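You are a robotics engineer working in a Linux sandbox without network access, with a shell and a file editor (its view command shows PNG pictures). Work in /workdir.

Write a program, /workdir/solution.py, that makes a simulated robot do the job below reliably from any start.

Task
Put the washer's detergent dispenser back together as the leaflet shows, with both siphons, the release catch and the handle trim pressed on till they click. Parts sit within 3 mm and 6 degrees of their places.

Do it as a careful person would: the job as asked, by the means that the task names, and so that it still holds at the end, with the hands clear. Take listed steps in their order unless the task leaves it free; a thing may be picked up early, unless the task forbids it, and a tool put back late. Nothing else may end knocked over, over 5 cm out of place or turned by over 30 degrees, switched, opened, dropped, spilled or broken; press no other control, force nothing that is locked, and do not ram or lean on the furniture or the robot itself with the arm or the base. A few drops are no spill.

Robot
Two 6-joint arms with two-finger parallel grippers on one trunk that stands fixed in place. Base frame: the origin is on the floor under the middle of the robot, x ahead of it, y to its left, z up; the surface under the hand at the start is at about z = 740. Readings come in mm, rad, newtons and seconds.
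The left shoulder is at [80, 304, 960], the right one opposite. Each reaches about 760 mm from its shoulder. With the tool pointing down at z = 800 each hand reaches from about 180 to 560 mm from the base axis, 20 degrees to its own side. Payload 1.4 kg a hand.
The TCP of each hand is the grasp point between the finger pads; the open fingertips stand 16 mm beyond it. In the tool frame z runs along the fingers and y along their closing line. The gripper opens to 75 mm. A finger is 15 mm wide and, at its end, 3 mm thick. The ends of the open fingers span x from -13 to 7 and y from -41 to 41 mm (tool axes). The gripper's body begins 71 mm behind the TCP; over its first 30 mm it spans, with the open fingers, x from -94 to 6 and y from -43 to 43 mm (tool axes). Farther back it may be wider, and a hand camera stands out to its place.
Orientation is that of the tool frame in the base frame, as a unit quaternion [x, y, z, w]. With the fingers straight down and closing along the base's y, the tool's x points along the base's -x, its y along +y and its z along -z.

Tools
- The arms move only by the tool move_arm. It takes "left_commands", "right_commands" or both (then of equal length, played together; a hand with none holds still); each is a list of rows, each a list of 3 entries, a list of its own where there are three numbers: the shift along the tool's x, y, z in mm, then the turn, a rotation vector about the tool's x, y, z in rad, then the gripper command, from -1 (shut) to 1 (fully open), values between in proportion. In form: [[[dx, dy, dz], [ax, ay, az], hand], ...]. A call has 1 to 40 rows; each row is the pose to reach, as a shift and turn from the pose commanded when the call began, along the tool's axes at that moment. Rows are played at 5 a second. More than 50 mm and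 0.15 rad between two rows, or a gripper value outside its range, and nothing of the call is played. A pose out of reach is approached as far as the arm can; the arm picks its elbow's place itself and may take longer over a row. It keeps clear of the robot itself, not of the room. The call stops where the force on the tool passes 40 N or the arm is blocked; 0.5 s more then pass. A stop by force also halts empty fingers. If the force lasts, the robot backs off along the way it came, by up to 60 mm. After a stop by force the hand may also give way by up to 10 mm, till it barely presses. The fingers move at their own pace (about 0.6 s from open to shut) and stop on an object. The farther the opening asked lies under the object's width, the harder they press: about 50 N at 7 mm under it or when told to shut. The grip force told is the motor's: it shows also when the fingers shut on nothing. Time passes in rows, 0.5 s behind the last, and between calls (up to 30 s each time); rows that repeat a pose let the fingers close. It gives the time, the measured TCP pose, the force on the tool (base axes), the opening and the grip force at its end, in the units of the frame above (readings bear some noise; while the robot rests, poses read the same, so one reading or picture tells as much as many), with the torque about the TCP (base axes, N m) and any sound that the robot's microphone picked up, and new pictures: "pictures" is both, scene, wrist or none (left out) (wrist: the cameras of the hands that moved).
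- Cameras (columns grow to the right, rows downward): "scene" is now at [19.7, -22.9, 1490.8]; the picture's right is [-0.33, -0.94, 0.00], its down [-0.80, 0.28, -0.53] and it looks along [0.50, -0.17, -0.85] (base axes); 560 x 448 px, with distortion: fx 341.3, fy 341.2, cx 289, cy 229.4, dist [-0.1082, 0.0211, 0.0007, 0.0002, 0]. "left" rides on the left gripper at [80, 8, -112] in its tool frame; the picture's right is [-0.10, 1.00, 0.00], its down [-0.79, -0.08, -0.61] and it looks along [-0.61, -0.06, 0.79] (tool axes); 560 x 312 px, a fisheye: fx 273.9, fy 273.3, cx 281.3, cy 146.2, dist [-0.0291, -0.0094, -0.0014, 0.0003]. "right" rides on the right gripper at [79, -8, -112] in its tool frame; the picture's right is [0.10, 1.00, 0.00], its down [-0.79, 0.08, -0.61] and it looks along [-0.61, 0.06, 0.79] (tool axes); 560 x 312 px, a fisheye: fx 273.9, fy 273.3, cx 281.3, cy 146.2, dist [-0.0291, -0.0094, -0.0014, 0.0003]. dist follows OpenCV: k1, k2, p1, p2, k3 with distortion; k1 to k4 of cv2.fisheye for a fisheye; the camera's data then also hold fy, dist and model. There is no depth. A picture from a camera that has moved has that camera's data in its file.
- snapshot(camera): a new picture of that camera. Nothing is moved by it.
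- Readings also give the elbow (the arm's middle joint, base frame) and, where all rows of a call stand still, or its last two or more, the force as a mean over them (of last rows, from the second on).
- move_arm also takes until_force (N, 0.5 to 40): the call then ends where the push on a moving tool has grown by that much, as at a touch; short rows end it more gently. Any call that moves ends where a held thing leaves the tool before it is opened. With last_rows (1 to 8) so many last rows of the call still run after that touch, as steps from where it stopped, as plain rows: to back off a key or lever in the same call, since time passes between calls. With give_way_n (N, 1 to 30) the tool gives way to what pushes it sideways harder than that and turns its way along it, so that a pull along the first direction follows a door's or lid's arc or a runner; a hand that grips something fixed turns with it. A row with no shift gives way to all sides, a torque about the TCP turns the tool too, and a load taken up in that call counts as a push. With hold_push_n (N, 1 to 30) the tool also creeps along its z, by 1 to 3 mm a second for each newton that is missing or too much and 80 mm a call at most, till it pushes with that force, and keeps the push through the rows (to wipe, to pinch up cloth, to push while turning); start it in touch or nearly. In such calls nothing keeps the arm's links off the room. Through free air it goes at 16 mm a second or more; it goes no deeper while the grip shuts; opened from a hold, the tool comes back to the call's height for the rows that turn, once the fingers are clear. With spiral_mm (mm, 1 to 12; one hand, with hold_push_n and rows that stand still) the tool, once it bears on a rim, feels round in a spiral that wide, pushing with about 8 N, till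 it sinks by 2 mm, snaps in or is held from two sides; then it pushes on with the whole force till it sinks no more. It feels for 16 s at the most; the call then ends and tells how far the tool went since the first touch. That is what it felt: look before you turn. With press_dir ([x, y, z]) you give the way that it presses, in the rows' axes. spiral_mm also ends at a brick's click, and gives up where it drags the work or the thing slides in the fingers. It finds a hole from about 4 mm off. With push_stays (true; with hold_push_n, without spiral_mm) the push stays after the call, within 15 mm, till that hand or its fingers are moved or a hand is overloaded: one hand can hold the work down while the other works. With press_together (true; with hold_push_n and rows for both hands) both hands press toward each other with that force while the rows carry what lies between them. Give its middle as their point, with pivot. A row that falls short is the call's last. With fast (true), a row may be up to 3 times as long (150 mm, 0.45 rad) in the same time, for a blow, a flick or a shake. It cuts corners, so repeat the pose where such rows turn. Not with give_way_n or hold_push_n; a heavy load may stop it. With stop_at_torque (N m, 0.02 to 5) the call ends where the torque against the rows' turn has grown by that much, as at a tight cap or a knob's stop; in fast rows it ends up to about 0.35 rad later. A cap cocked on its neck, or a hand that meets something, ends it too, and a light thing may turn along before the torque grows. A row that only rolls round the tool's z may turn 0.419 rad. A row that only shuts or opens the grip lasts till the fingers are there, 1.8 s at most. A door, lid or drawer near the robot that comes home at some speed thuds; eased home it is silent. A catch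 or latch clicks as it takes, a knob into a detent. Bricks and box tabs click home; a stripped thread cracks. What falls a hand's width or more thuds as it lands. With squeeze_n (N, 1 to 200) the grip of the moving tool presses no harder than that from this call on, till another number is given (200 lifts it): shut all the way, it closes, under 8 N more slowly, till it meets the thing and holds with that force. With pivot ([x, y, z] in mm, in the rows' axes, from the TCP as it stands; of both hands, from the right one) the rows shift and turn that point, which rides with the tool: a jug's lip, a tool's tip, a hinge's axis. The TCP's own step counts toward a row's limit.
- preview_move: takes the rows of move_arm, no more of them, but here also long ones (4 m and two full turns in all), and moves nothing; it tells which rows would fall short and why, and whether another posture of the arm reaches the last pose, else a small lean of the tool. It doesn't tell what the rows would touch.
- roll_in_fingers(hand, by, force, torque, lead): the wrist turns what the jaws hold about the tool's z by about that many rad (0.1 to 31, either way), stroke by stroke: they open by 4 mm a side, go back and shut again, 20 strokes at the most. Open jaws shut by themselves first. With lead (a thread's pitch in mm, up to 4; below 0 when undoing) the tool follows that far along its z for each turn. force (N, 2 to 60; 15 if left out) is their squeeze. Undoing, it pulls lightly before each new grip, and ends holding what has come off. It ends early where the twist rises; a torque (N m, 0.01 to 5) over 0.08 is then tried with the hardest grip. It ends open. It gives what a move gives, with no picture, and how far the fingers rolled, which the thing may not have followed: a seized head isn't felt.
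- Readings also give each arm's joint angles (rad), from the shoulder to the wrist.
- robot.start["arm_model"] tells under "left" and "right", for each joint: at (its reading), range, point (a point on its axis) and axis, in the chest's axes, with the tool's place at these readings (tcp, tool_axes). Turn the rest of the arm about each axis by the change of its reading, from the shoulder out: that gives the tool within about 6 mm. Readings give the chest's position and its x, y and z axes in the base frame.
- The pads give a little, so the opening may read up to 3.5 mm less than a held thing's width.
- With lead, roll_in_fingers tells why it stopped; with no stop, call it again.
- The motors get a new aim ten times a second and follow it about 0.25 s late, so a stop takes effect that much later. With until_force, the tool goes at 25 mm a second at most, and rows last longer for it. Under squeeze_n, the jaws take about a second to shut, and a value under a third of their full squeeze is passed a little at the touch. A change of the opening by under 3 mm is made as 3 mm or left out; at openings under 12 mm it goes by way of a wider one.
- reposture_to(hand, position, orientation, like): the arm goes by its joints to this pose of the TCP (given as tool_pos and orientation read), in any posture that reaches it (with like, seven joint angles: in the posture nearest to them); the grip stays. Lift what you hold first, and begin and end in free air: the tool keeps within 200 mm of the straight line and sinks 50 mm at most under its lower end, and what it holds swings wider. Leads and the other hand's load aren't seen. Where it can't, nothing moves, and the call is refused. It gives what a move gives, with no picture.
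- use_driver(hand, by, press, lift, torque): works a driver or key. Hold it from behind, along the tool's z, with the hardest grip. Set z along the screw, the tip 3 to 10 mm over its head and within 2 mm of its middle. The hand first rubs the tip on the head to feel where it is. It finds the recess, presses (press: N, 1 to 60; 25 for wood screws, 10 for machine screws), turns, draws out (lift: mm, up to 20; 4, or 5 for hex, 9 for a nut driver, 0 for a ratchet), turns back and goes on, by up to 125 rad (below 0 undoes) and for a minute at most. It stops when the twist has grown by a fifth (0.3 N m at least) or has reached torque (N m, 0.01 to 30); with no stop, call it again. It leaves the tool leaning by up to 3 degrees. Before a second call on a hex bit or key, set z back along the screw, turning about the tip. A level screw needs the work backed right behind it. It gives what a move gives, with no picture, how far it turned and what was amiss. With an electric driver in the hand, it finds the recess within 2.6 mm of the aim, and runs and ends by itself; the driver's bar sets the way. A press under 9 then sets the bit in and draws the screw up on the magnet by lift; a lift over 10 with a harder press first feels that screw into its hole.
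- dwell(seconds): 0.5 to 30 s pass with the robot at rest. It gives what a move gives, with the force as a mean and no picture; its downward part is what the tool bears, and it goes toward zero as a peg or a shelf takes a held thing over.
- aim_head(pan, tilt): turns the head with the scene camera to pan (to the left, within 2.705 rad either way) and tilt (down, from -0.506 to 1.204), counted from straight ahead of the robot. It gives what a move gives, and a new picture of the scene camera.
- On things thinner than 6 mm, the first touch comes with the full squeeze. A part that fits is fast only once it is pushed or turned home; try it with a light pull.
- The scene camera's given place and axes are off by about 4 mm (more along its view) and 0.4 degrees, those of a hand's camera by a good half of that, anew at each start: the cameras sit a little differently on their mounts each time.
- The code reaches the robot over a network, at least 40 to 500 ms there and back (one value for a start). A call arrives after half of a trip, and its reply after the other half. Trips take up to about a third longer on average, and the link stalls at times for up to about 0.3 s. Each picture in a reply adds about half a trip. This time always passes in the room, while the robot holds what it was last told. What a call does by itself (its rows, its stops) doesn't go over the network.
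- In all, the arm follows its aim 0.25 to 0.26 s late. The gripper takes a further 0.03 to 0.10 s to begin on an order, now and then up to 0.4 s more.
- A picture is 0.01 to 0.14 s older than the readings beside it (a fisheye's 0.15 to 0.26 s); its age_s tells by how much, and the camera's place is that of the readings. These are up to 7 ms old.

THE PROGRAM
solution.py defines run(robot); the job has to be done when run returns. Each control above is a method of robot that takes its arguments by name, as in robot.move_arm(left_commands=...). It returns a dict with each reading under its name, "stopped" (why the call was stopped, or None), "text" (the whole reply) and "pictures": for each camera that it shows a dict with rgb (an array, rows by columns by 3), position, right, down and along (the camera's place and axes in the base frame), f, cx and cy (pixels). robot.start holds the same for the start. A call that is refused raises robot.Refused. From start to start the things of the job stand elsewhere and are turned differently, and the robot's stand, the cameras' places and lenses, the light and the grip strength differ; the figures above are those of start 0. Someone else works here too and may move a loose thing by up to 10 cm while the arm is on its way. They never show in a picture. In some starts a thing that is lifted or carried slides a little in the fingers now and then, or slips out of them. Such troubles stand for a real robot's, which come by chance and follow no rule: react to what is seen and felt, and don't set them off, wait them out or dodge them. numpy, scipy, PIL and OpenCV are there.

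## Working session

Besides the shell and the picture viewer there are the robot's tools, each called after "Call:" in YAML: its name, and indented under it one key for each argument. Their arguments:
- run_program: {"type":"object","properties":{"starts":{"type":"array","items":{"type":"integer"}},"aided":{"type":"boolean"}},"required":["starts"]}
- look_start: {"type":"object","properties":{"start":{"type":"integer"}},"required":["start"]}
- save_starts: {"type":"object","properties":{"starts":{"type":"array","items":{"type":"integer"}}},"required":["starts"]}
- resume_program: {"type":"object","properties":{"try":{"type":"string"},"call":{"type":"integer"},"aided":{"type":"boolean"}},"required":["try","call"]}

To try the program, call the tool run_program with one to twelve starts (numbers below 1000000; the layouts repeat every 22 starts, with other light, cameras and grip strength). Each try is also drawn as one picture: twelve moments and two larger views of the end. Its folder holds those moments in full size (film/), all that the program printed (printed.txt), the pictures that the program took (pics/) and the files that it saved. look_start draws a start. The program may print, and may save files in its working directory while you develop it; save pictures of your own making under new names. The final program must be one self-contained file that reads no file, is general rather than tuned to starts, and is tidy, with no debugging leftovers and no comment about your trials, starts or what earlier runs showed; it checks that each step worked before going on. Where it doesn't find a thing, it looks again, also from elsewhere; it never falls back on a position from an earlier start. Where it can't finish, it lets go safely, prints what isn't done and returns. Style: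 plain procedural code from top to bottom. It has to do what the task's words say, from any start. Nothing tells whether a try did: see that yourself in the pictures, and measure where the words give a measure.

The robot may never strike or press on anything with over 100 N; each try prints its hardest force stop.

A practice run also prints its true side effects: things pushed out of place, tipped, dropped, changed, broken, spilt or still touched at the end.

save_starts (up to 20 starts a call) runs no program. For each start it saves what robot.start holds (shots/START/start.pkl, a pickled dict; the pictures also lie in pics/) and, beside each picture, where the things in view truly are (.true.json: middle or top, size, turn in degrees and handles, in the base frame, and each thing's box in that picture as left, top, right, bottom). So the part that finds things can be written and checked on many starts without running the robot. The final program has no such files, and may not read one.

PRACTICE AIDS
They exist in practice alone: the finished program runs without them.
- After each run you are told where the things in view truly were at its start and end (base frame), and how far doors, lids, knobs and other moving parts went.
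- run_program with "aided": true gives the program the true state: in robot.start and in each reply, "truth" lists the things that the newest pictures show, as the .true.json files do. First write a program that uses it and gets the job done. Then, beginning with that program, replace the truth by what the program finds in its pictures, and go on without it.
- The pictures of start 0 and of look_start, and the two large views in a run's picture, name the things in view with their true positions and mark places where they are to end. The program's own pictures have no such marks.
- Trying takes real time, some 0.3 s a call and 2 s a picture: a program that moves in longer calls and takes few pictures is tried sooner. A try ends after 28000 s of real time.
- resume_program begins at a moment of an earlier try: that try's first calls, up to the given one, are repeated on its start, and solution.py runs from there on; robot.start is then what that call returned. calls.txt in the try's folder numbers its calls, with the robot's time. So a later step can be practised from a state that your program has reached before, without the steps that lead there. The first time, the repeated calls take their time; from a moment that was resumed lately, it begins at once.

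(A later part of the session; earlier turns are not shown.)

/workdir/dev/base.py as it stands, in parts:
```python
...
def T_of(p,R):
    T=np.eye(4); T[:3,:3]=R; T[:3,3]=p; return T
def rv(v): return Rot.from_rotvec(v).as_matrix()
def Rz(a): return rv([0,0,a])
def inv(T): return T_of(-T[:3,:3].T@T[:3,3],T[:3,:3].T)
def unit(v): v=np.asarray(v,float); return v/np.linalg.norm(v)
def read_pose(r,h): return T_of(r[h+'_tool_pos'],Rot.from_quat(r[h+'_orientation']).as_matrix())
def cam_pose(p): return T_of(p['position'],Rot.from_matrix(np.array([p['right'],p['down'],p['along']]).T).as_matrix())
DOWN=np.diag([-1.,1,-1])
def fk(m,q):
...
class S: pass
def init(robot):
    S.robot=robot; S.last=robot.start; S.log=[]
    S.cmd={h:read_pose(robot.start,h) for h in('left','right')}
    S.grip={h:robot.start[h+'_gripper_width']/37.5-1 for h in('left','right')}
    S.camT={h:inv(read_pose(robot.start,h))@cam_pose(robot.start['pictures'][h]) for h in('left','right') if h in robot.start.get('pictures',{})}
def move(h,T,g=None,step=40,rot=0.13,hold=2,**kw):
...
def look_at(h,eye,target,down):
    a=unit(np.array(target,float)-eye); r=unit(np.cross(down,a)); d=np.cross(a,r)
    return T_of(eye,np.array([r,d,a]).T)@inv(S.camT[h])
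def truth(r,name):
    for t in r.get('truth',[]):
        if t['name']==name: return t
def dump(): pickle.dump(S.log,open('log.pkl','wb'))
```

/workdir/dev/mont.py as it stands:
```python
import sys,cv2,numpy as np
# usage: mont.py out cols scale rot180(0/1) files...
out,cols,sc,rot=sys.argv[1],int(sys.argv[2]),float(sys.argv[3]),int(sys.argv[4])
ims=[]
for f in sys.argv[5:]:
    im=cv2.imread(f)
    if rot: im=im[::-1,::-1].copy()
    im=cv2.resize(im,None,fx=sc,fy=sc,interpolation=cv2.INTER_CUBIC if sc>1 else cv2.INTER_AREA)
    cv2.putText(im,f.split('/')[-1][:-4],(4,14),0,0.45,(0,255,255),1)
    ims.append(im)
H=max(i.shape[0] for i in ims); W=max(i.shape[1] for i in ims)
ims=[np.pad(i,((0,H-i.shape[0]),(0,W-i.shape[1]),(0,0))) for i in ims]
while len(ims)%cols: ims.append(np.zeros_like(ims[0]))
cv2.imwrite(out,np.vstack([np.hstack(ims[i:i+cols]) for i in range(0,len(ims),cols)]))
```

```bash
cd /workdir; cat >> dev/base.py <<'EOF'
SIDE={'left':1.,'right':-1.}
LO=np.array([-2.58,-1.535,0.035,-1.535,0.035,-2.059]); HI=np.array([3.01,2.059,3.054,1.535,3.106,2.059])
def ik(h,T):
    s=SIDE[h]; R=T[...,:3,:3]; w=T[...,:3,3]+R@np.array([-44.,0,-166.3])-[60,300*s,960]
    az=np.arctan2(w[...,1],w[...,0]); c,n=np.cos(az),np.sin(az)
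    a=R[...,2]; ar=a[...,0]*c+a[...,1]*n; an=-a[...,0]*n+a[...,1]*c
    lean=np.arctan2(ar,-a[...,2]); side=np.arcsin(np.clip(an,-1,1))
    r=np.hypot(w[...,0],w[...,1])-20-74*np.sin(lean); z=w[...,2]+74*np.cos(lean)
    L1,L2,off=264.,np.hypot(245,60),np.arctan2(60,245)
    d=np.hypot(r,z); ce=np.clip((d*d-L1*L1-L2*L2)/(2*L1*L2),-1,1); e=np.arccos(ce)
    q1=np.arctan2(r,z)-np.arctan2(L2*np.sin(e),L1+L2*ce); q3=e+off
    q4=np.pi-lean-q1-q3
    x0=np.stack([-np.cos(lean)*c,-np.cos(lean)*n,-np.sin(lean)],-1)
    roll=np.arctan2(np.sum(np.cross(x0,R[...,0])*a,-1),np.sum(x0*R[...,0],-1))
    q=np.stack([-s*az,q1,q3,q4,np.pi/2+s*side,-s*roll],-1)
    m=np.minimum(np.minimum(q-LO,HI-q).min(-1),(L1+L2-d)/100)
    return q,m
EOF
cat > tmp/k.py <<'EOF'
exec(open('dev/base.py').read())
np.set_printoptions(precision=3,suppress=True,linewidth=150)
st=pickle.load(open(f'shots/0/start.pkl','rb'))
for h in SIDE:
  for i in range(4):
    q=np.array([0,.5,0,1.3,.8,1.57,0])+np.random.uniform(-.6,.6,7)*[1,1,0,1,1,1,3]
    print(q[[0,1,3,4,5,6]]-ik(h,fk(st['arm_model'][h],q))[0])
# reach map
for roll in (0,90,115):
  for z in (750,800,850,900):
    out=[]
    for tilt in (0,10,20,30,45,60,75):
        best=0
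        for r in range(200,800,5):
            T=T_of([60+r,300,z],rv([0,-np.radians(tilt),0])@DOWN@Rz(np.radians(roll)))
            if ik('left',T)[1]>0.04: best=r
        out.append(best)
    print(roll,z,out)
EOF
python3 tmp/k.py
```

```text
[ 0.     0.001 -0.001  0.     0.     0.   ]
[ 0.     0.    -0.001  0.     0.    -0.   ]
[-0.  0.  0. -0. -0. -0.]
[ 0. -0.  0. -0. -0.  0.]
[-0.    -0.     0.001 -0.    -0.    -0.   ]
[-0.     0.001 -0.001  0.     0.    -0.   ]
[ 0. -0. -0.  0.  0. -0.]
[ 0.     0.001 -0.001  0.001  0.    -0.   ]
0 750 [485, 525, 570, 610, 670, 715, 740]
0 800 [480, 520, 565, 605, 665, 715, 745]
0 850 [470, 510, 555, 600, 660, 715, 750]
0 900 [445, 495, 540, 585, 650, 705, 750]
90 750 [525, 570, 610, 650, 695, 730, 740]
90 800 [520, 565, 605, 645, 700, 735, 750]
90 850 [510, 555, 595, 640, 695, 735, 760]
90 900 [490, 540, 580, 625, 685, 735, 760]
115 750 [545, 590, 630, 665, 710, 735, 740]
115 800 [540, 585, 625, 665, 710, 745, 750]
115 850 [530, 575, 615, 655, 710, 745, 760]
115 900 [510, 560, 600, 645, 700, 745, 765]
```

Call:
look_start:
  start: 2

```text
time: 0.0
left_tool_pos: [314.8, 346.3, 968.7]
left_orientation: [-0.001, 1.0, 0.002, -0.003]
left_force: [1.2, -1.2, -0.7]
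left_ft_torque: [0.0, 0.0, 0.0]
left_gripper_width: 75.0
left_grasp_force: 0.0
left_joint angles: [-0.152, 0.122, 0.0, 1.742, 1.285, 1.576, -0.15]
left_elbow: [112.0, 308.1, 1222.0]
right_tool_pos: [289.1, -316.0, 1022.7]
right_orientation: [-0.003, 1.0, 0.002, 0.004]
right_force: [0.4, 0.2, -0.2]
right_ft_torque: [0.02, 0.02, -0.03]
right_gripper_width: 75.0
right_grasp_force: 0.1
right_joint angles: [-0.061, 0.009, 0.0, 1.646, 1.478, 1.566, -0.066]
right_elbow: [82.1, -301.0, 1223.9]
chest position: [-0.2, -0.1, 960.2]
chest axes: [[1.0, -0.0002, 0.0], [0.0002, 1.0, 0.0], [0.0, 0.0, 1.0]]
head pan, tilt: [-0.262, 0.846]
pictures: runs/005_start2/pics/000_scene.png, runs/005_start2/pics/000_right.png, runs/005_start2/pics/000_left.png
```

View /workdir/runs/005_start2/pics/000_scene.png

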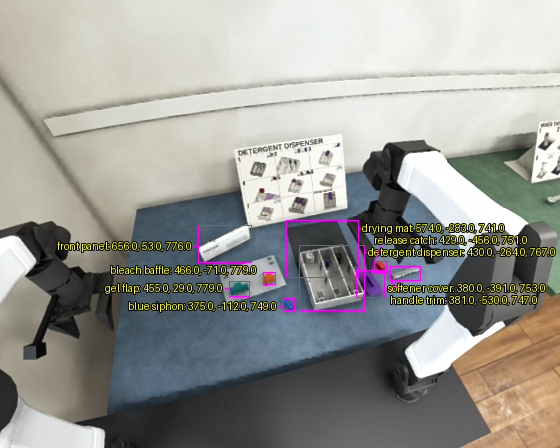

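```bash
cd /workdir; cat > dev/e2.py <<'EOF'
def best_view(h,tgt,n,dist,up,offs=(0.0,)):
    best=None
    for k in np.radians(np.arange(0,60,4)):
      for roll in np.radians([0,20,-20,40,-40]):
        eye=tgt+(n*np.cos(k)+up*np.sin(k))*dist
        T=look_at(h,eye,tgt,rv(n*roll)@up)
        m=ik(h,T)[1]
        if m>0.08 and T[2,3]>800: return T
def run(robot):
    init(robot)
    h='right'
    c=np.array([735,-419,873.]); yaw=np.radians(-133); ex=Rz(yaw)[:,0]; ey=Rz(yaw)[:,1]; ez=np.array([0,0,1.])
    up=unit(ey*0.33+ez*0.94); n=np.cross(ex,up)
    c0=c-ey*48
    for (u,v) in [(-135,70),(0,70),(135,70),(135,-10),(0,-10),(-135,-10),(-135,-85),(0,-85),(135,-85)]:
        tgt=c0+ex*u+up*v
        T=best_view(h,tgt,n,185,up)
        if T is None: print('no',u,v); continue
        r=move(h,T,pictures='wrist',hold=3)
        print(np.round(T[:3,3]),r[h+'_tool_pos'])
    dump()
EOF
cat dev/base.py dev/e2.py > solution.py
```

```text
(no output)
```

Call:
run_program:
  starts: [0]

```text
start 0: the program ran to its end; ended at 17 s after 7 calls; force stops 0; side effects: none; picture: runs/006_start0/film.png
truly, at the start (base frame, mm): detergent dispenser middle [550.0, -244.0, 768.0], turned -140.0 degrees; gel flap middle [689.0, 73.0, 779.0], turned -95.0 degrees; bleach baffle middle [679.0, -26.0, 779.0], turned -95.0 degrees; softener cover middle [267.0, -254.0, 753.0], turned -50.0 degrees; front panel middle [414.0, -39.0, 776.0], turned -84.0 degrees; blue siphon middle [322.0, -203.0, 749.0], turned -49.0 degrees; green siphon middle [482.0, -485.0, 749.0], turned 57.0 degrees; release catch middle [352.0, -275.0, 751.0], turned -170.0 degrees; handle trim middle [371.0, -366.0, 747.0], turned 52.0 degrees; drying mat middle [543.0, -237.0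, 741.0], turned -140.0 degrees; leaflet middle [735.0, -419.0, 873.0], turned -133.0 degrees
truly, at the end (base frame, mm): detergent dispenser middle [522.0, -259.0, 768.0], turned -167.0 degrees; gel flap middle [689.0, 73.0, 779.0], turned -95.0 degrees; bleach baffle middle [679.0, -26.0, 779.0], turned -95.0 degrees; softener cover middle [267.0, -254.0, 753.0], turned -50.0 degrees; front panel middle [414.0, -39.0, 776.0], turned -84.0 degrees; blue siphon middle [322.0, -203.0, 749.0], turned -49.0 degrees; green siphon middle [482.0, -485.0, 749.0], turned 57.0 degrees; release catch middle [352.0, -275.0, 751.0], turned -170.0 degrees; handle trim middle [371.0, -366.0, 747.0], turned 52.0 degrees; leaflet middle [735.0, -419.0, 873.0], turned -133.0 degrees; drying mat middle [543.0, -237.0, 741.0], turned -140.0 degrees
no -135 70
[ 685. -369.  950.] [684.9, -368.3, 952.7]
[ 590. -470.  950.] [592.7, -468.6, 951.7]
[ 571. -452.  874.] [571.2, -452.4, 869.4]
[ 664. -352.  874.] [664.1, -353.7, 875.0]
no -135 -10
[ 740. -235.  804.] [741.8, -236.1, 807.5]
[ 645. -336.  803.] [644.0, -333.0, 797.3]
[ 553. -435.  803.] [549.5, -434.4, 795.1]
```

```bash
cd /workdir; ls runs/006_start0/pics/*right.png; python3 - <<'EOF'
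import cv2,glob,numpy as np
fs=sorted(glob.glob('runs/006_start0/pics/*right.png'))[1:]
ims=[]
for f in fs:
    im=cv2.imread(f)[::-1,::-1][40:290,160:420]
    ims.append(cv2.resize(im,None,fx=2.2,fy=2.2,interpolation=cv2.INTER_CUBIC))
ims=[ims[i] for i in (0,1,2,3,5,6)]
cv2.imwrite('tmp/a.png',np.vstack([np.hstack(ims[:3]),np.hstack(ims[3:])]))
EOF
```

```text
runs/006_start0/pics/000_right.png
runs/006_start0/pics/001_right.png
runs/006_start0/pics/002_right.png
runs/006_start0/pics/004_right.png
runs/006_start0/pics/005_right.png
runs/006_start0/pics/006_right.png
runs/006_start0/pics/008_right.png
runs/006_start0/pics/009_right.png
```

View /workdir/tmp/a.png

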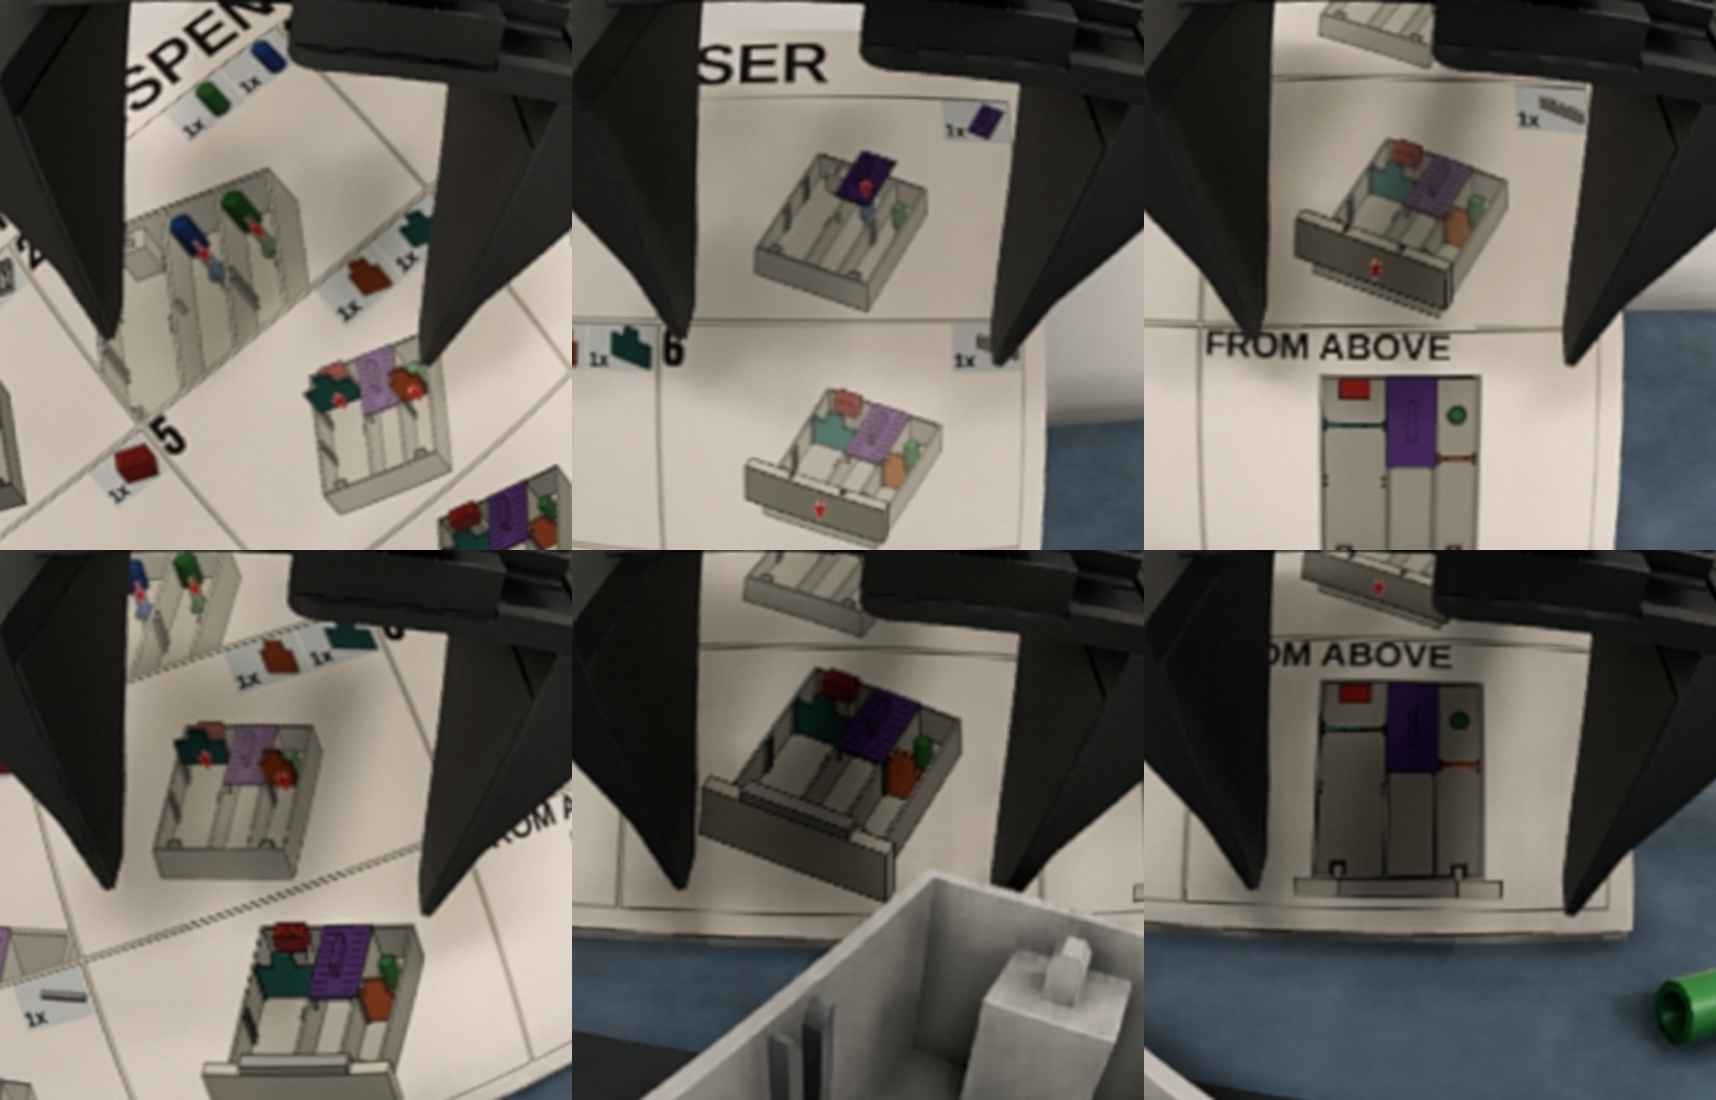

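```bash
cd /workdir; cat >> dev/base.py <<'EOF'
HAND=np.array([[x,y,z] for x,y,z in [(-13,-41,16),(-13,41,16),(7,-41,16),(7,41,16),(-94,-43,-71),(-94,43,-71),(6,43,-71),(6,-43,-71),(100,-25,-95),(100,25,-95),(70,25,-90),(70,-25,-90),(105,0,-130),(-90,0,-170)]],float)
def low(T): return (HAND@T[:3,:3].T+T[:3,3])[:,2].min()
def tool_R(h,p,roll,tilt,side=0):
    az=np.arctan2(p[1]-300*SIDE[h],p[0]-60)
    return Rz(az)@rv([0,-np.radians(tilt),0])@rv([np.radians(side),0,0])@DOWN@Rz(np.radians(roll))
def view_pose(h,tgt,roll,tilt,side,floor,dmin=110,ang=17):
    R=tool_R(h,tgt,roll,tilt,side); C=S.camT[h]
    ray=C[:3,:3]@np.array([0,-np.sin(np.radians(ang)),np.cos(np.radians(ang))])
    for d in range(dmin,400,5):
        T=T_of(np.array(tgt)-R@(C[:3,3]+ray*d),R)
        if low(T)>floor: return T
def orbit(h,tgt,floor,views,dmin=110):
    for v in views:
        T=view_pose(h,tgt,*v,floor,dmin)
        if T is None or ik(h,T)[1]<0.05: print('skip',tgt,v); continue
        U=T.copy(); U[2,3]+=50
        if ik(h,U)[1]>0.03:
            V=S.cmd[h].copy(); V[2,3]+=50
            if V[2,3]<930 and ik(h,V)[1]>0.03: move(h,V,hold=0)
            W=T_of(S.cmd[h][:3,3]*.5+U[:3,3]*.5,tool_R(h,tgt,0,0))
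            if np.linalg.norm(Rot.from_matrix(U[:3,:3].T@S.cmd[h][:3,:3]).as_rotvec())>2.6: move(h,W,hold=0)
            move(h,U,hold=0)
        r=move(h,T,pictures='wrist',hold=3)
        if 'out of reach' in r['text']: print('short',tgt,v); S.cmd[h]=read_pose(r,h)
EOF
cat > dev/e3.py <<'EOF'
def run(robot):
    init(robot)
    d=truth(robot.start,'detergent dispenser')['centre']
    V=[(0,0,0),(0,-15,0),(0,20,0),(90,0,0),(90,0,25),(-90,0,0),(-90,0,-25),(0,15,30),(0,15,-30)]
    if d[1]<0:
        h='right'
        orbit(h,[430,-264,775],815,[(0,-15,0),(0,20,0),(90,0,0),(-90,0,0),(100,-25,0)],dmin=210)
        for p in ([485,-264,780],[375,-264,780]):
            orbit(h,p,803,[(0,-15,0),(0,20,0),(90,0,0),(-90,0,0),(-90,-25,0)])
        for p in ([380,-391,753],[429,-456,751],[381,-530,747]):
            orbit(h,p,803 if p[1]>-400 else 780,[(0,-15,0),(0,30,0),(90,0,0),(-90,0,0)])
    else:
        h='left'
        orbit(h,[344,288,790],825,[(0,-15,0),(0,20,0),(0,45,0),(90,0,0),(-90,0,0),(-90,-30,0),(90,-30,0)],dmin=150)
        orbit(h,[524,378,785],822,[(0,0,0),(0,20,0),(0,45,0),(90,0,0),(-90,0,0)])
        for p in ([409,138,751],[364,78,749]):
            orbit(h,p,775,[(0,-15,0),(0,30,0),(90,0,0),(-90,0,0)])
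    dump()
EOF
cat dev/base.py dev/e3.py > solution.py
```

```text
(no output)
```

Call:
run_program:
  starts: [2,7]
  aided: true

```text
start 2: the program ran to its end; ended at 142 s after 65 calls; force stops 0; side effects: none; picture: runs/007_start2/film.png
truly, at the start (base frame, mm): detergent dispenser middle [430.0, -264.0, 767.0], turned -92.0 degrees; gel flap middle [455.0, 29.0, 779.0], turned -84.0 degrees; bleach baffle middle [466.0, -71.0, 779.0], turned -84.0 degrees; softener cover middle [380.0, -391.0, 753.0], turned 95.0 degrees; front panel middle [656.0, 53.0, 776.0], turned -70.0 degrees; blue siphon middle [375.0, -112.0, 749.0], turned 23.0 degrees; green siphon middle [610.0, -553.0, 749.0], turned -177.0 degrees; release catch middle [429.0, -456.0, 751.0], turned -166.0 degrees; handle trim middle [381.0, -530.0, 747.0], turned 93.0 degrees; drying mat middle [574.0, -283.0, 741.0], turned -93.0 degrees
truly, at the end (base frame, mm): detergent dispenser middle [430.0, -264.0, 767.0], turned -92.0 degrees; gel flap middle [455.0, 29.0, 779.0], turned -84.0 degrees; bleach baffle middle [466.0, -71.0, 779.0], turned -84.0 degrees; softener cover middle [380.0, -391.0, 753.0], turned 95.0 degrees; front panel middle [656.0, 53.0, 776.0], turned -70.0 degrees; blue siphon middle [375.0, -112.0, 749.0], turned 23.0 degrees; green siphon middle [610.0, -553.0, 749.0], turned -177.0 degrees; release catch middle [429.0, -456.0, 751.0], turned -166.0 degrees; handle trim middle [381.0, -530.0, 747.0], turned 93.0 degrees; drying mat middle [574.0, -283.0, 741.0], turned -93.0 degrees
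skip [430, -264, 775] (0, -15, 0)
skip [430, -264, 775] (100, -25, 0)
skip [485, -264, 780] (0, -15, 0)
skip [485, -264, 780] (-90, -25, 0)
skip [429, -456, 751] (0, -15, 0)
skip [381, -530, 747] (0, -15, 0)

start 7: the program ran to its end; ended at 113 s after 48 calls; force stops 0; side effects: none; picture: runs/007_start7/film.png
truly, at the start (base frame, mm): detergent dispenser middle [580.0, 100.0, 768.0], turned -90.0 degrees; gel flap middle [535.0, 426.0, 779.0], turned -104.0 degrees; bleach baffle middle [512.0, 329.0, 779.0], turned -104.0 degrees; softener cover middle [607.0, -80.0, 753.0], turned -105.0 degrees; front panel middle [344.0, 288.0, 776.0], turned 71.0 degrees; blue siphon middle [380.0, 10.0, 749.0], turned 17.0 degrees; green siphon middle [364.0, 78.0, 749.0], turned -30.0 degrees; release catch middle [409.0, 138.0, 751.0], turned -176.0 degrees; handle trim middle [669.0, -241.0, 747.0], turned -66.0 degrees; slotted rest middle [562.0, 368.0, 750.0], turned -104.0 degrees; drying mat middle [570.0, 100.0, 741.0], turned -90.0 degrees
truly, at the end (base frame, mm): detergent dispenser middle [580.0, 100.0, 768.0], turned -90.0 degrees; bleach baffle middle [512.0, 329.0, 779.0], turned -104.0 degrees; softener cover middle [607.0, -80.0, 753.0], turned -105.0 degrees; front panel middle [388.0, 244.0, 754.0], turned 71.0 degrees; blue siphon middle [380.0, 10.0, 749.0], turned 17.0 degrees; green siphon middle [364.0, 78.0, 749.0], turned -30.0 degrees; release catch middle [409.0, 138.0, 751.0], turned -176.0 degrees; handle trim middle [669.0, -241.0, 747.0], turned -66.0 degrees; drying mat middle [570.0, 100.0, 741.0], turned -90.0 degrees; slotted rest middle [562.0, 368.0, 750.0], turned -104.0 degrees; leaflet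 middle [818.0, 93.0, 873.0], turned -91.0 degrees
short [344, 288, 790] (0, 45, 0)
skip [344, 288, 790] (-90, -30, 0)
skip [344, 288, 790] (90, -30, 0)
skip [524, 378, 785] (0, 0, 0)
short [409, 138, 751] (0, -15, 0)
```

```bash
cd /workdir; ls runs/007_start2/pics/*right.png | tr '\n' ' ' | sed 's/runs.007_start2.pics.//g'; echo; ls runs/007_start7/pics/*left.png | tr '\n' ' '| sed 's/runs.007_start7.pics.//g'; F=($(ls runs/007_start2/pics/*right.png)); python3 dev/mont.py tmp/a.png 3 1 1 ${F[@]:1:12}; python3 - <<'EOF'
import pickle
for h,c,r in pickle.load(open('runs/007_start7/log.pkl','rb')):
    for l in r['text'].split('\n'):
        if 'reach' in l or 'sound' in l.lower() or 'hear' in l: print(r['time'],l)
EOF
```

```text
000_right.png 002_right.png 006_right.png 011_right.png 015_right.png 019_right.png 025_right.png 029_right.png 032_right.png 036_right.png 042_right.png 043_right.png 046_right.png 050_right.png 054_right.png 059_right.png 063_right.png 067_right.png 073_right.png 077_right.png 080_right.png 086_right.png 
000_left.png 002_left.png 006_left.png 010_left.png 014_left.png 019_left.png 023_left.png 027_left.png 032_left.png 037_left.png 038_left.png 041_left.png 046_left.png 051_left.png 053_left.png 056_left.png 060_left.png 065_left.png 13.7 left hand out of reach, approached as far as the arm can: row 2 (row 2: the arm would meet the robot's body; short by 3.0 mm and 0.0 rad)
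55.7 left hand out of reach, approached as far as the arm can: row 9 (row 9: joint 4 at its end (1 is at the shoulder); short by 2.0 mm and 0.07 rad)
57.0 left hand out of reach, approached as far as the arm can: row 2 (row 2: joint 4 at its end (1 is at the shoulder); short by 3.0 mm and 0.052 rad)
62.6 left hand out of reach, approached as far as the arm can: row 12 (row 12: joint 6 at its end (1 is at the shoulder); short by 10.0 mm and 0.07 rad)
```

View /workdir/tmp/a.png

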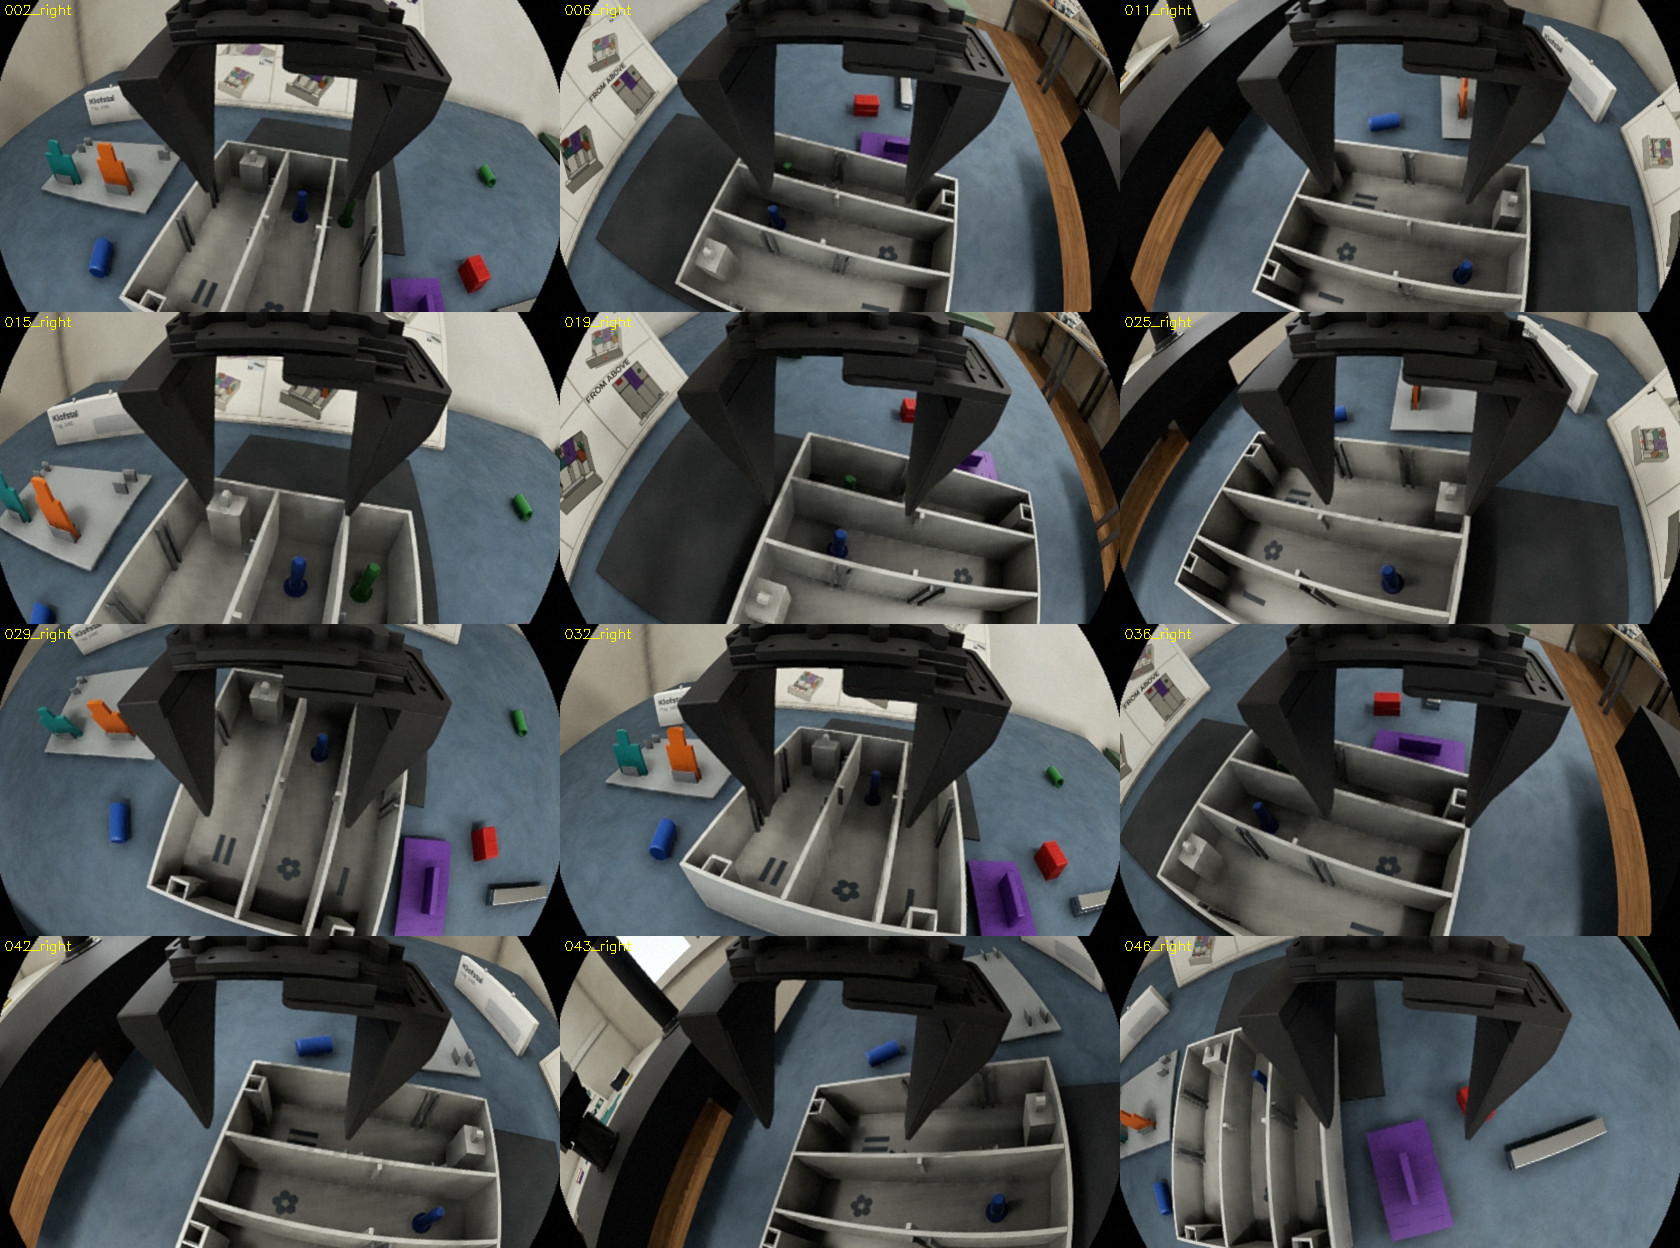

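```bash
cd /workdir; cat > dev/crop.py <<'EOF'
import sys,cv2,numpy as np
# usage: crop.py out cols scale  file:x0,y0,w,h ...   (coords in the 180-rotated picture)
out,cols,sc=sys.argv[1],int(sys.argv[2]),float(sys.argv[3]); ims=[]
for a in sys.argv[4:]:
    f,b=a.split(':'); x,y,w,h=map(int,b.split(','))
    im=cv2.imread(f)[::-1,::-1][y:y+h,x:x+w]
    im=(255*(im/255.)**0.75).astype(np.uint8)
    im=cv2.resize(im,None,fx=sc,fy=sc,interpolation=cv2.INTER_CUBIC)
    cv2.putText(im,f.split('/')[-1][:-4],(4,14),0,0.45,(0,255,255),1); ims.append(im)
H=max(i.shape[0] for i in ims); W=max(i.shape[1] for i in ims)
ims=[np.pad(i,((0,H-i.shape[0]),(0,W-i.shape[1]),(0,0))) for i in ims]
while len(ims)%cols: ims.append(np.zeros_like(ims[0]))
cv2.imwrite(out,np.vstack([np.hstack(ims[i:i+cols]) for i in range(0,len(ims),cols)]))
EOF
F=($(ls runs/007_start2/pics/*right.png)); A=""; for f in ${F[@]:12:10}; do A="$A $f:170,150,220,160"; done; python3 dev/crop.py tmp/a.png 4 2 $A;  F=($(ls runs/007_start7/pics/*left.png)); python3 dev/mont.py tmp/b.png 3 1 1 ${F[@]:1:9}
```

```text
(no output)
```

View /workdir/tmp/a.png

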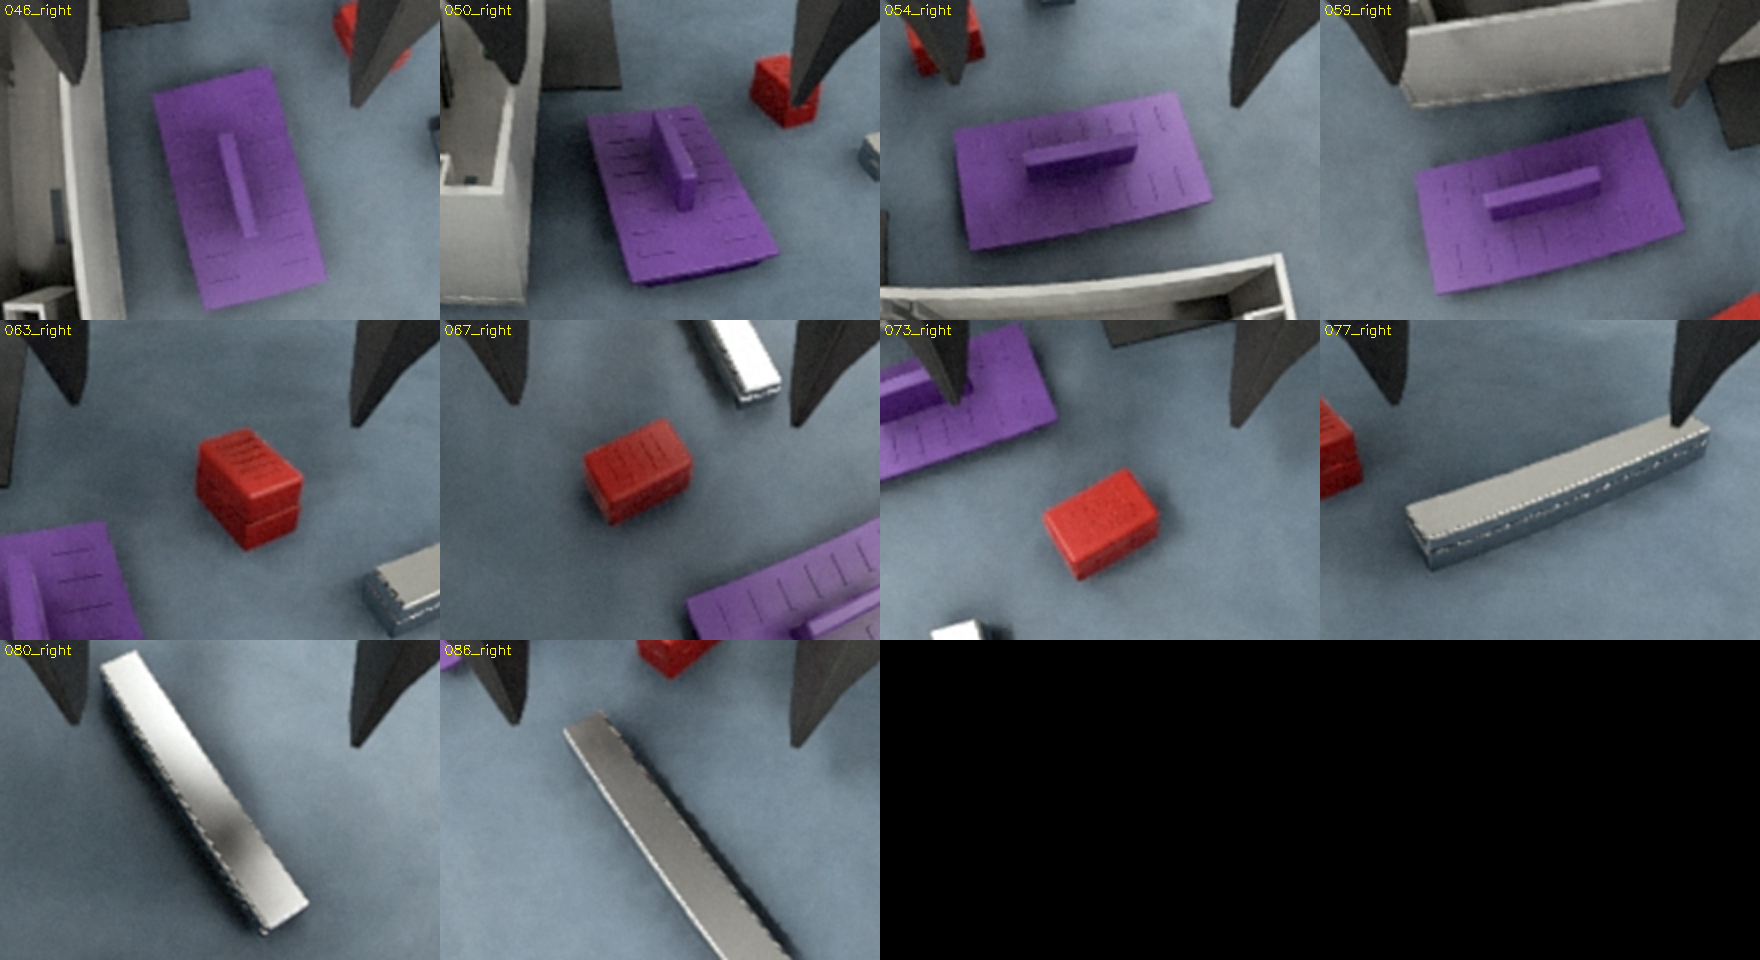

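View /workdir/tmp/b.png

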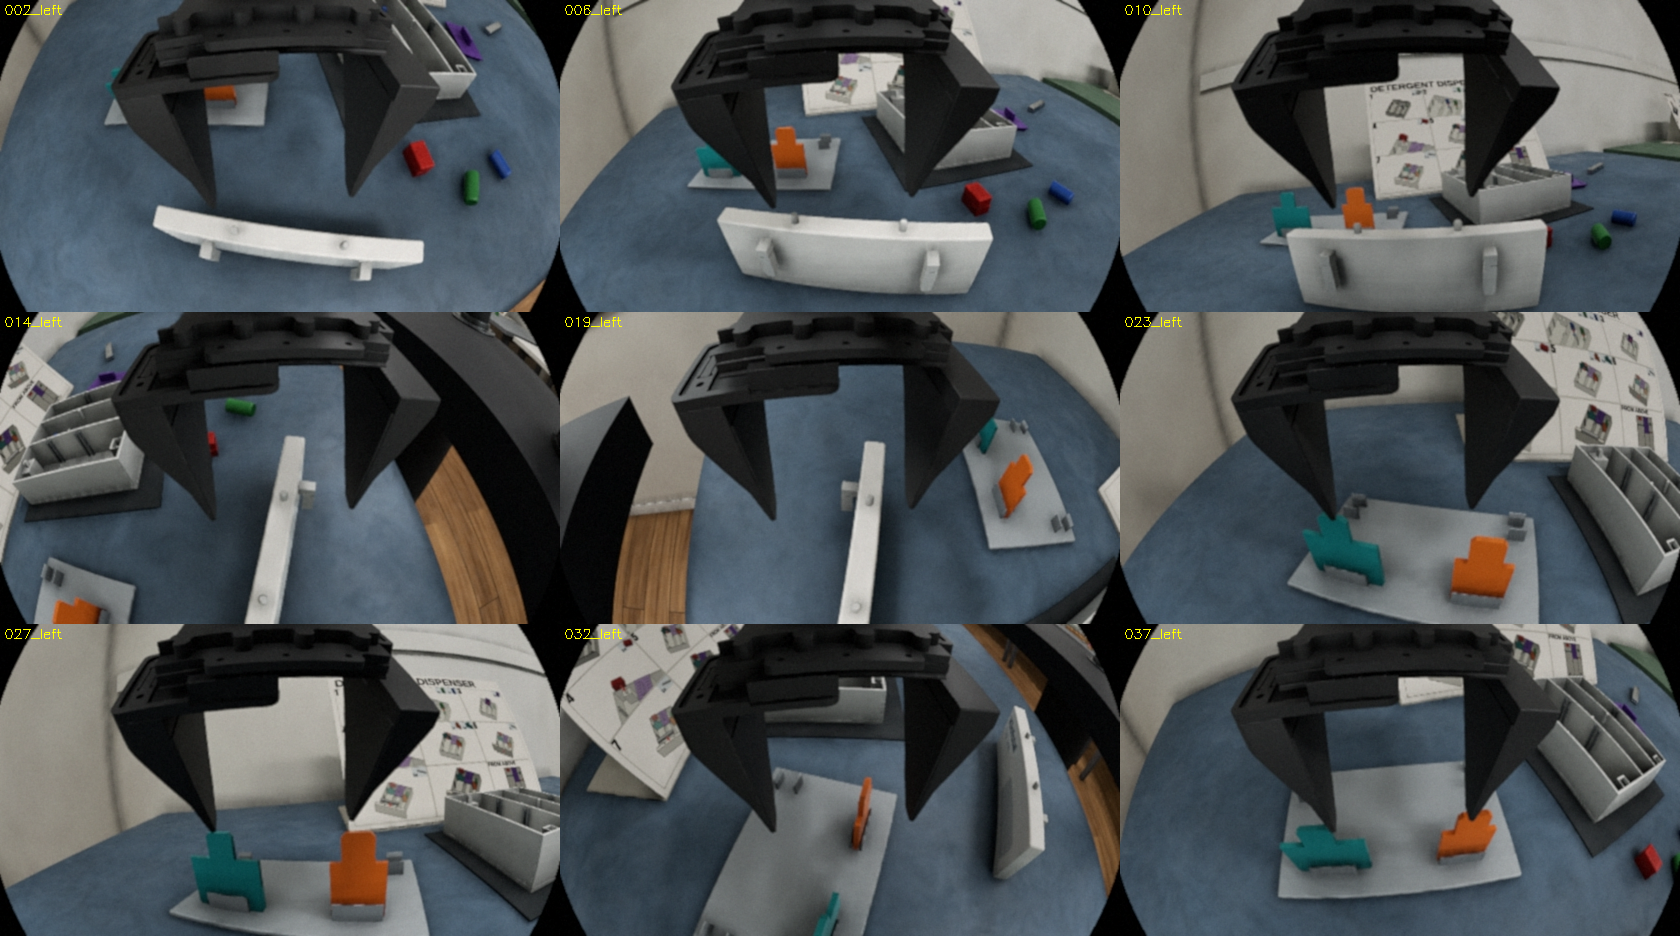

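```bash
cd /workdir; cat > dev/vis0.py <<'EOF'
exec(open('/workdir/dev/base.py').read())
import glob
from scipy import ndimage as ndi
np.set_printoptions(precision=2,suppress=True,linewidth=170)
def load(f):
    p=json.load(open(f[:-4]+'.json')); p['rgb']=cv2.imread(f)[...,::-1].copy(); p['file']=f; return p
def xf(T,P): return np.asarray(P,float)@T[:3,:3].T+T[:3,3]
def project(p,P):
    k=p['dist']; x,y,z=P[...,0],P[...,1],P[...,2]
    if p['model']=='fisheye':
        r=np.hypot(x,y)+1e-9; t=np.arctan2(r,z); t2=t*t
        s=t*(1+t2*(k[0]+t2*(k[1]+t2*(k[2]+t2*k[3]))))/r; a,b=x*s,y*s
    else:
        x,y=x/z,y/z; r2=x*x+y*y; s=1+r2*(k[0]+r2*(k[1]+r2*k[4]))
        a=x*s+2*k[2]*x*y+k[3]*(r2+2*x*x); b=y*s+k[2]*(r2+2*y*y)+2*k[3]*x*y
    return np.stack([p['f']*a+p['cx'],p['fy']*b+p['cy']],-1)
def rays(p,uv):
    uv=np.asarray(uv,float); k=p['dist']
    a=(uv[...,0]-p['cx'])/p['f']; b=(uv[...,1]-p['cy'])/p['fy']
    if p['model']=='fisheye':
        d=np.hypot(a,b)+1e-9; t=d.copy()
        for _ in range(8):
            t2=t*t; t=d/(1+t2*(k[0]+t2*(k[1]+t2*(k[2]+t2*k[3]))))
        return np.stack([a/d*np.sin(t),b/d*np.sin(t),np.cos(t)],-1)
    x,y=a,b
    for _ in range(8):
        r2=x*x+y*y; s=1+r2*(k[0]+r2*(k[1]+r2*k[4]))
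        x,y=(a-2*k[2]*x*y-k[3]*(r2+2*x*x))/s,(b-k[2]*(r2+2*y*y)-2*k[3]*x*y)/s
    v=np.stack([x,y,np.ones_like(x)],-1); return v/np.linalg.norm(v,axis=-1,keepdims=True)
def sample(im,uv):
    s=uv.shape[:-1]; m=uv.reshape(-1,2).astype(np.float32); n=len(m); pad=(-n)%1000
    m=np.pad(m,((0,pad),(0,0))).reshape(-1,1000,2)
    o=cv2.remap(im,m,None,cv2.INTER_LINEAR,borderMode=cv2.BORDER_REPLICATE)
    return o.reshape((-1,)+im.shape[2:])[:n].reshape(s+im.shape[2:])
def ortho(p,Tc,o,a,b,ra,rb,sc=5,grid=10,gamma=.7):
    "Tc object->camera; plane through o, axes a (right), b (up)"
    A=np.arange(ra[0],ra[1],1/sc); B=np.arange(rb[1],rb[0],-1/sc)
    P=np.array(o,float)+A[None,:,None]*np.array(a,float)+B[:,None,None]*np.array(b,float)
    uv=project(p,xf(Tc,P)).astype(np.float32)
    im=cv2.remap(p['rgb'][...,::-1].copy(),uv,None,cv2.INTER_CUBIC); im=(255*(im/255.)**gamma).astype(np.uint8)
    for x in np.arange(np.ceil(ra[0]/grid)*grid,ra[1],grid):
        X=int(round((x-ra[0])*sc)); cv2.putText(im,'%d'%x,(X-8,10),0,.35,(0,255,255),1)
        for y in np.arange(np.ceil(rb[0]/grid)*grid,rb[1],grid):
            Y=int(round((rb[1]-y)*sc)); cv2.circle(im,(X,Y),1,(0,255,255),-1); cv2.putText(im,'%d'%y,(0,Y+4),0,.35,(0,255,255),1)
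    return im
def tile(ims,cols):
    H=max(i.shape[0] for i in ims); W=max(i.shape[1] for i in ims)
    ims=[np.pad(i,((0,H-i.shape[0]),(0,W-i.shape[1]),(0,0))) for i in ims]
    while len(ims)%cols: ims.append(np.zeros_like(ims[0]))
    return np.vstack([np.hstack(ims[i:i+cols]) for i in range(0,len(ims),cols)])
def delta(x): return T_of(x[:3],rv(x[3:]))
def log6(T): return np.r_[T[:3,3],Rot.from_matrix(T[:3,:3]).as_rotvec()]
EOF
cat > tmp/f1.py <<'EOF'
exec(open('dev/vis0.py').read())
from scipy.optimize import minimize
def rimpts(xs=(-76.75,-13.25,35.25,76.75),yy=93.75):
    P=[];N=[]
    for x in xs:
        for y in np.arange(-90,91,4): P.append([x,y,50]); N.append([1,0,0])
    for y in(-yy,yy):
        for x in np.arange(-74,75,4): P.append([x,y,50]); N.append([0,1,0])
    return np.array(P,float),np.array(N,float)
P,N=rimpts()
Tw=T_of([430,-264,742],Rz(np.radians(-92))@rv([np.radians(1),0,0]))
out={};ims=[]
for f in sorted(glob.glob('runs/007_start2/pics/*right.png'))[1:13]:
    p=load(f); g=np.log(p['rgb'].astype(np.float32).min(2)+15)
    th=np.clip(g-cv2.morphologyEx(g,cv2.MORPH_OPEN,np.ones((9,9),np.uint8)),0,.5)*(g>np.log(110))
    T0=inv(cam_pose(p))@Tw
    def cost(x,im):
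        T=delta(x*[1,1,1,.005,.005,.005])@T0
        uv=project(p,xf(T,P)); ok=(uv[:,0]>0)&(uv[:,0]<559)&(uv[:,1]>0)&(uv[:,1]<311)
        return -(sample(im,uv)*ok).mean()
    b=cv2.GaussianBlur(th,(0,0),3)
    c=[np.array([0,0,0,a,bb,cc]) for a in range(-20,21,3) for bb in range(-20,21,3) for cc in range(-16,17,4)]
    x=min(c,key=lambda x:cost(x,b)).astype(float)
    for s in(3,1.5,.8):
        b=cv2.GaussianBlur(th,(0,0),s); x=minimize(cost,x,args=(b,),method='Powell').x
    T=delta(x*[1,1,1,.005,.005,.005])@T0; out[f]=T; print(f[-13:],x[:3],np.degrees(x[3:]*.005),cost(x,b))
    ims.append(ortho(p,T,[0,0,50],[1,0,0],[0,1,0],(-90,90),(-105,105),2,20))
pickle.dump(out,open('tmp/poses1.pkl','wb')); cv2.imwrite('tmp/a.png',tile(ims,4))
EOF
python3 tmp/f1.py
```

```text
002_right.png [-0.58 -1.34  3.9 ] [-3.47 -0.02  1.63] -0.30694443
006_right.png [-1.07 -0.62  1.77] [-1.43  1.18  3.44] -0.30453065
011_right.png [ 0.66 -0.41  2.65] [-1.26 -1.63 -0.64] -0.2983898
015_right.png [-0.4   1.54  2.74] [-2.23  0.05  0.65] -0.19572954
019_right.png [-1.23  2.26  4.08] [-0.82  0.99  3.3 ] -0.2978899
025_right.png [5.68 1.32 5.26] [-1.13 -2.35 -1.21] -0.30023003
029_right.png [ 0.61 -1.1   7.83] [0.09 0.19 1.33] -0.22580431
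032_right.png [ 3.12 -4.92  0.46] [-4.13 -0.55  1.38] -0.34007072
036_right.png [-4.78  2.71  3.36] [-0.47  2.24  3.23] -0.2915747
042_right.png [12.41  4.51  5.97] [-0.3  -4.45 -1.55] -0.29161593
043_right.png [-1.62  0.36  5.63] [-0.03 -0.45  0.1 ] -0.28293175
046_right.png [ 1.99 -1.53  1.4 ] [-2.4  -2.27 -1.05] -0.26236168
```

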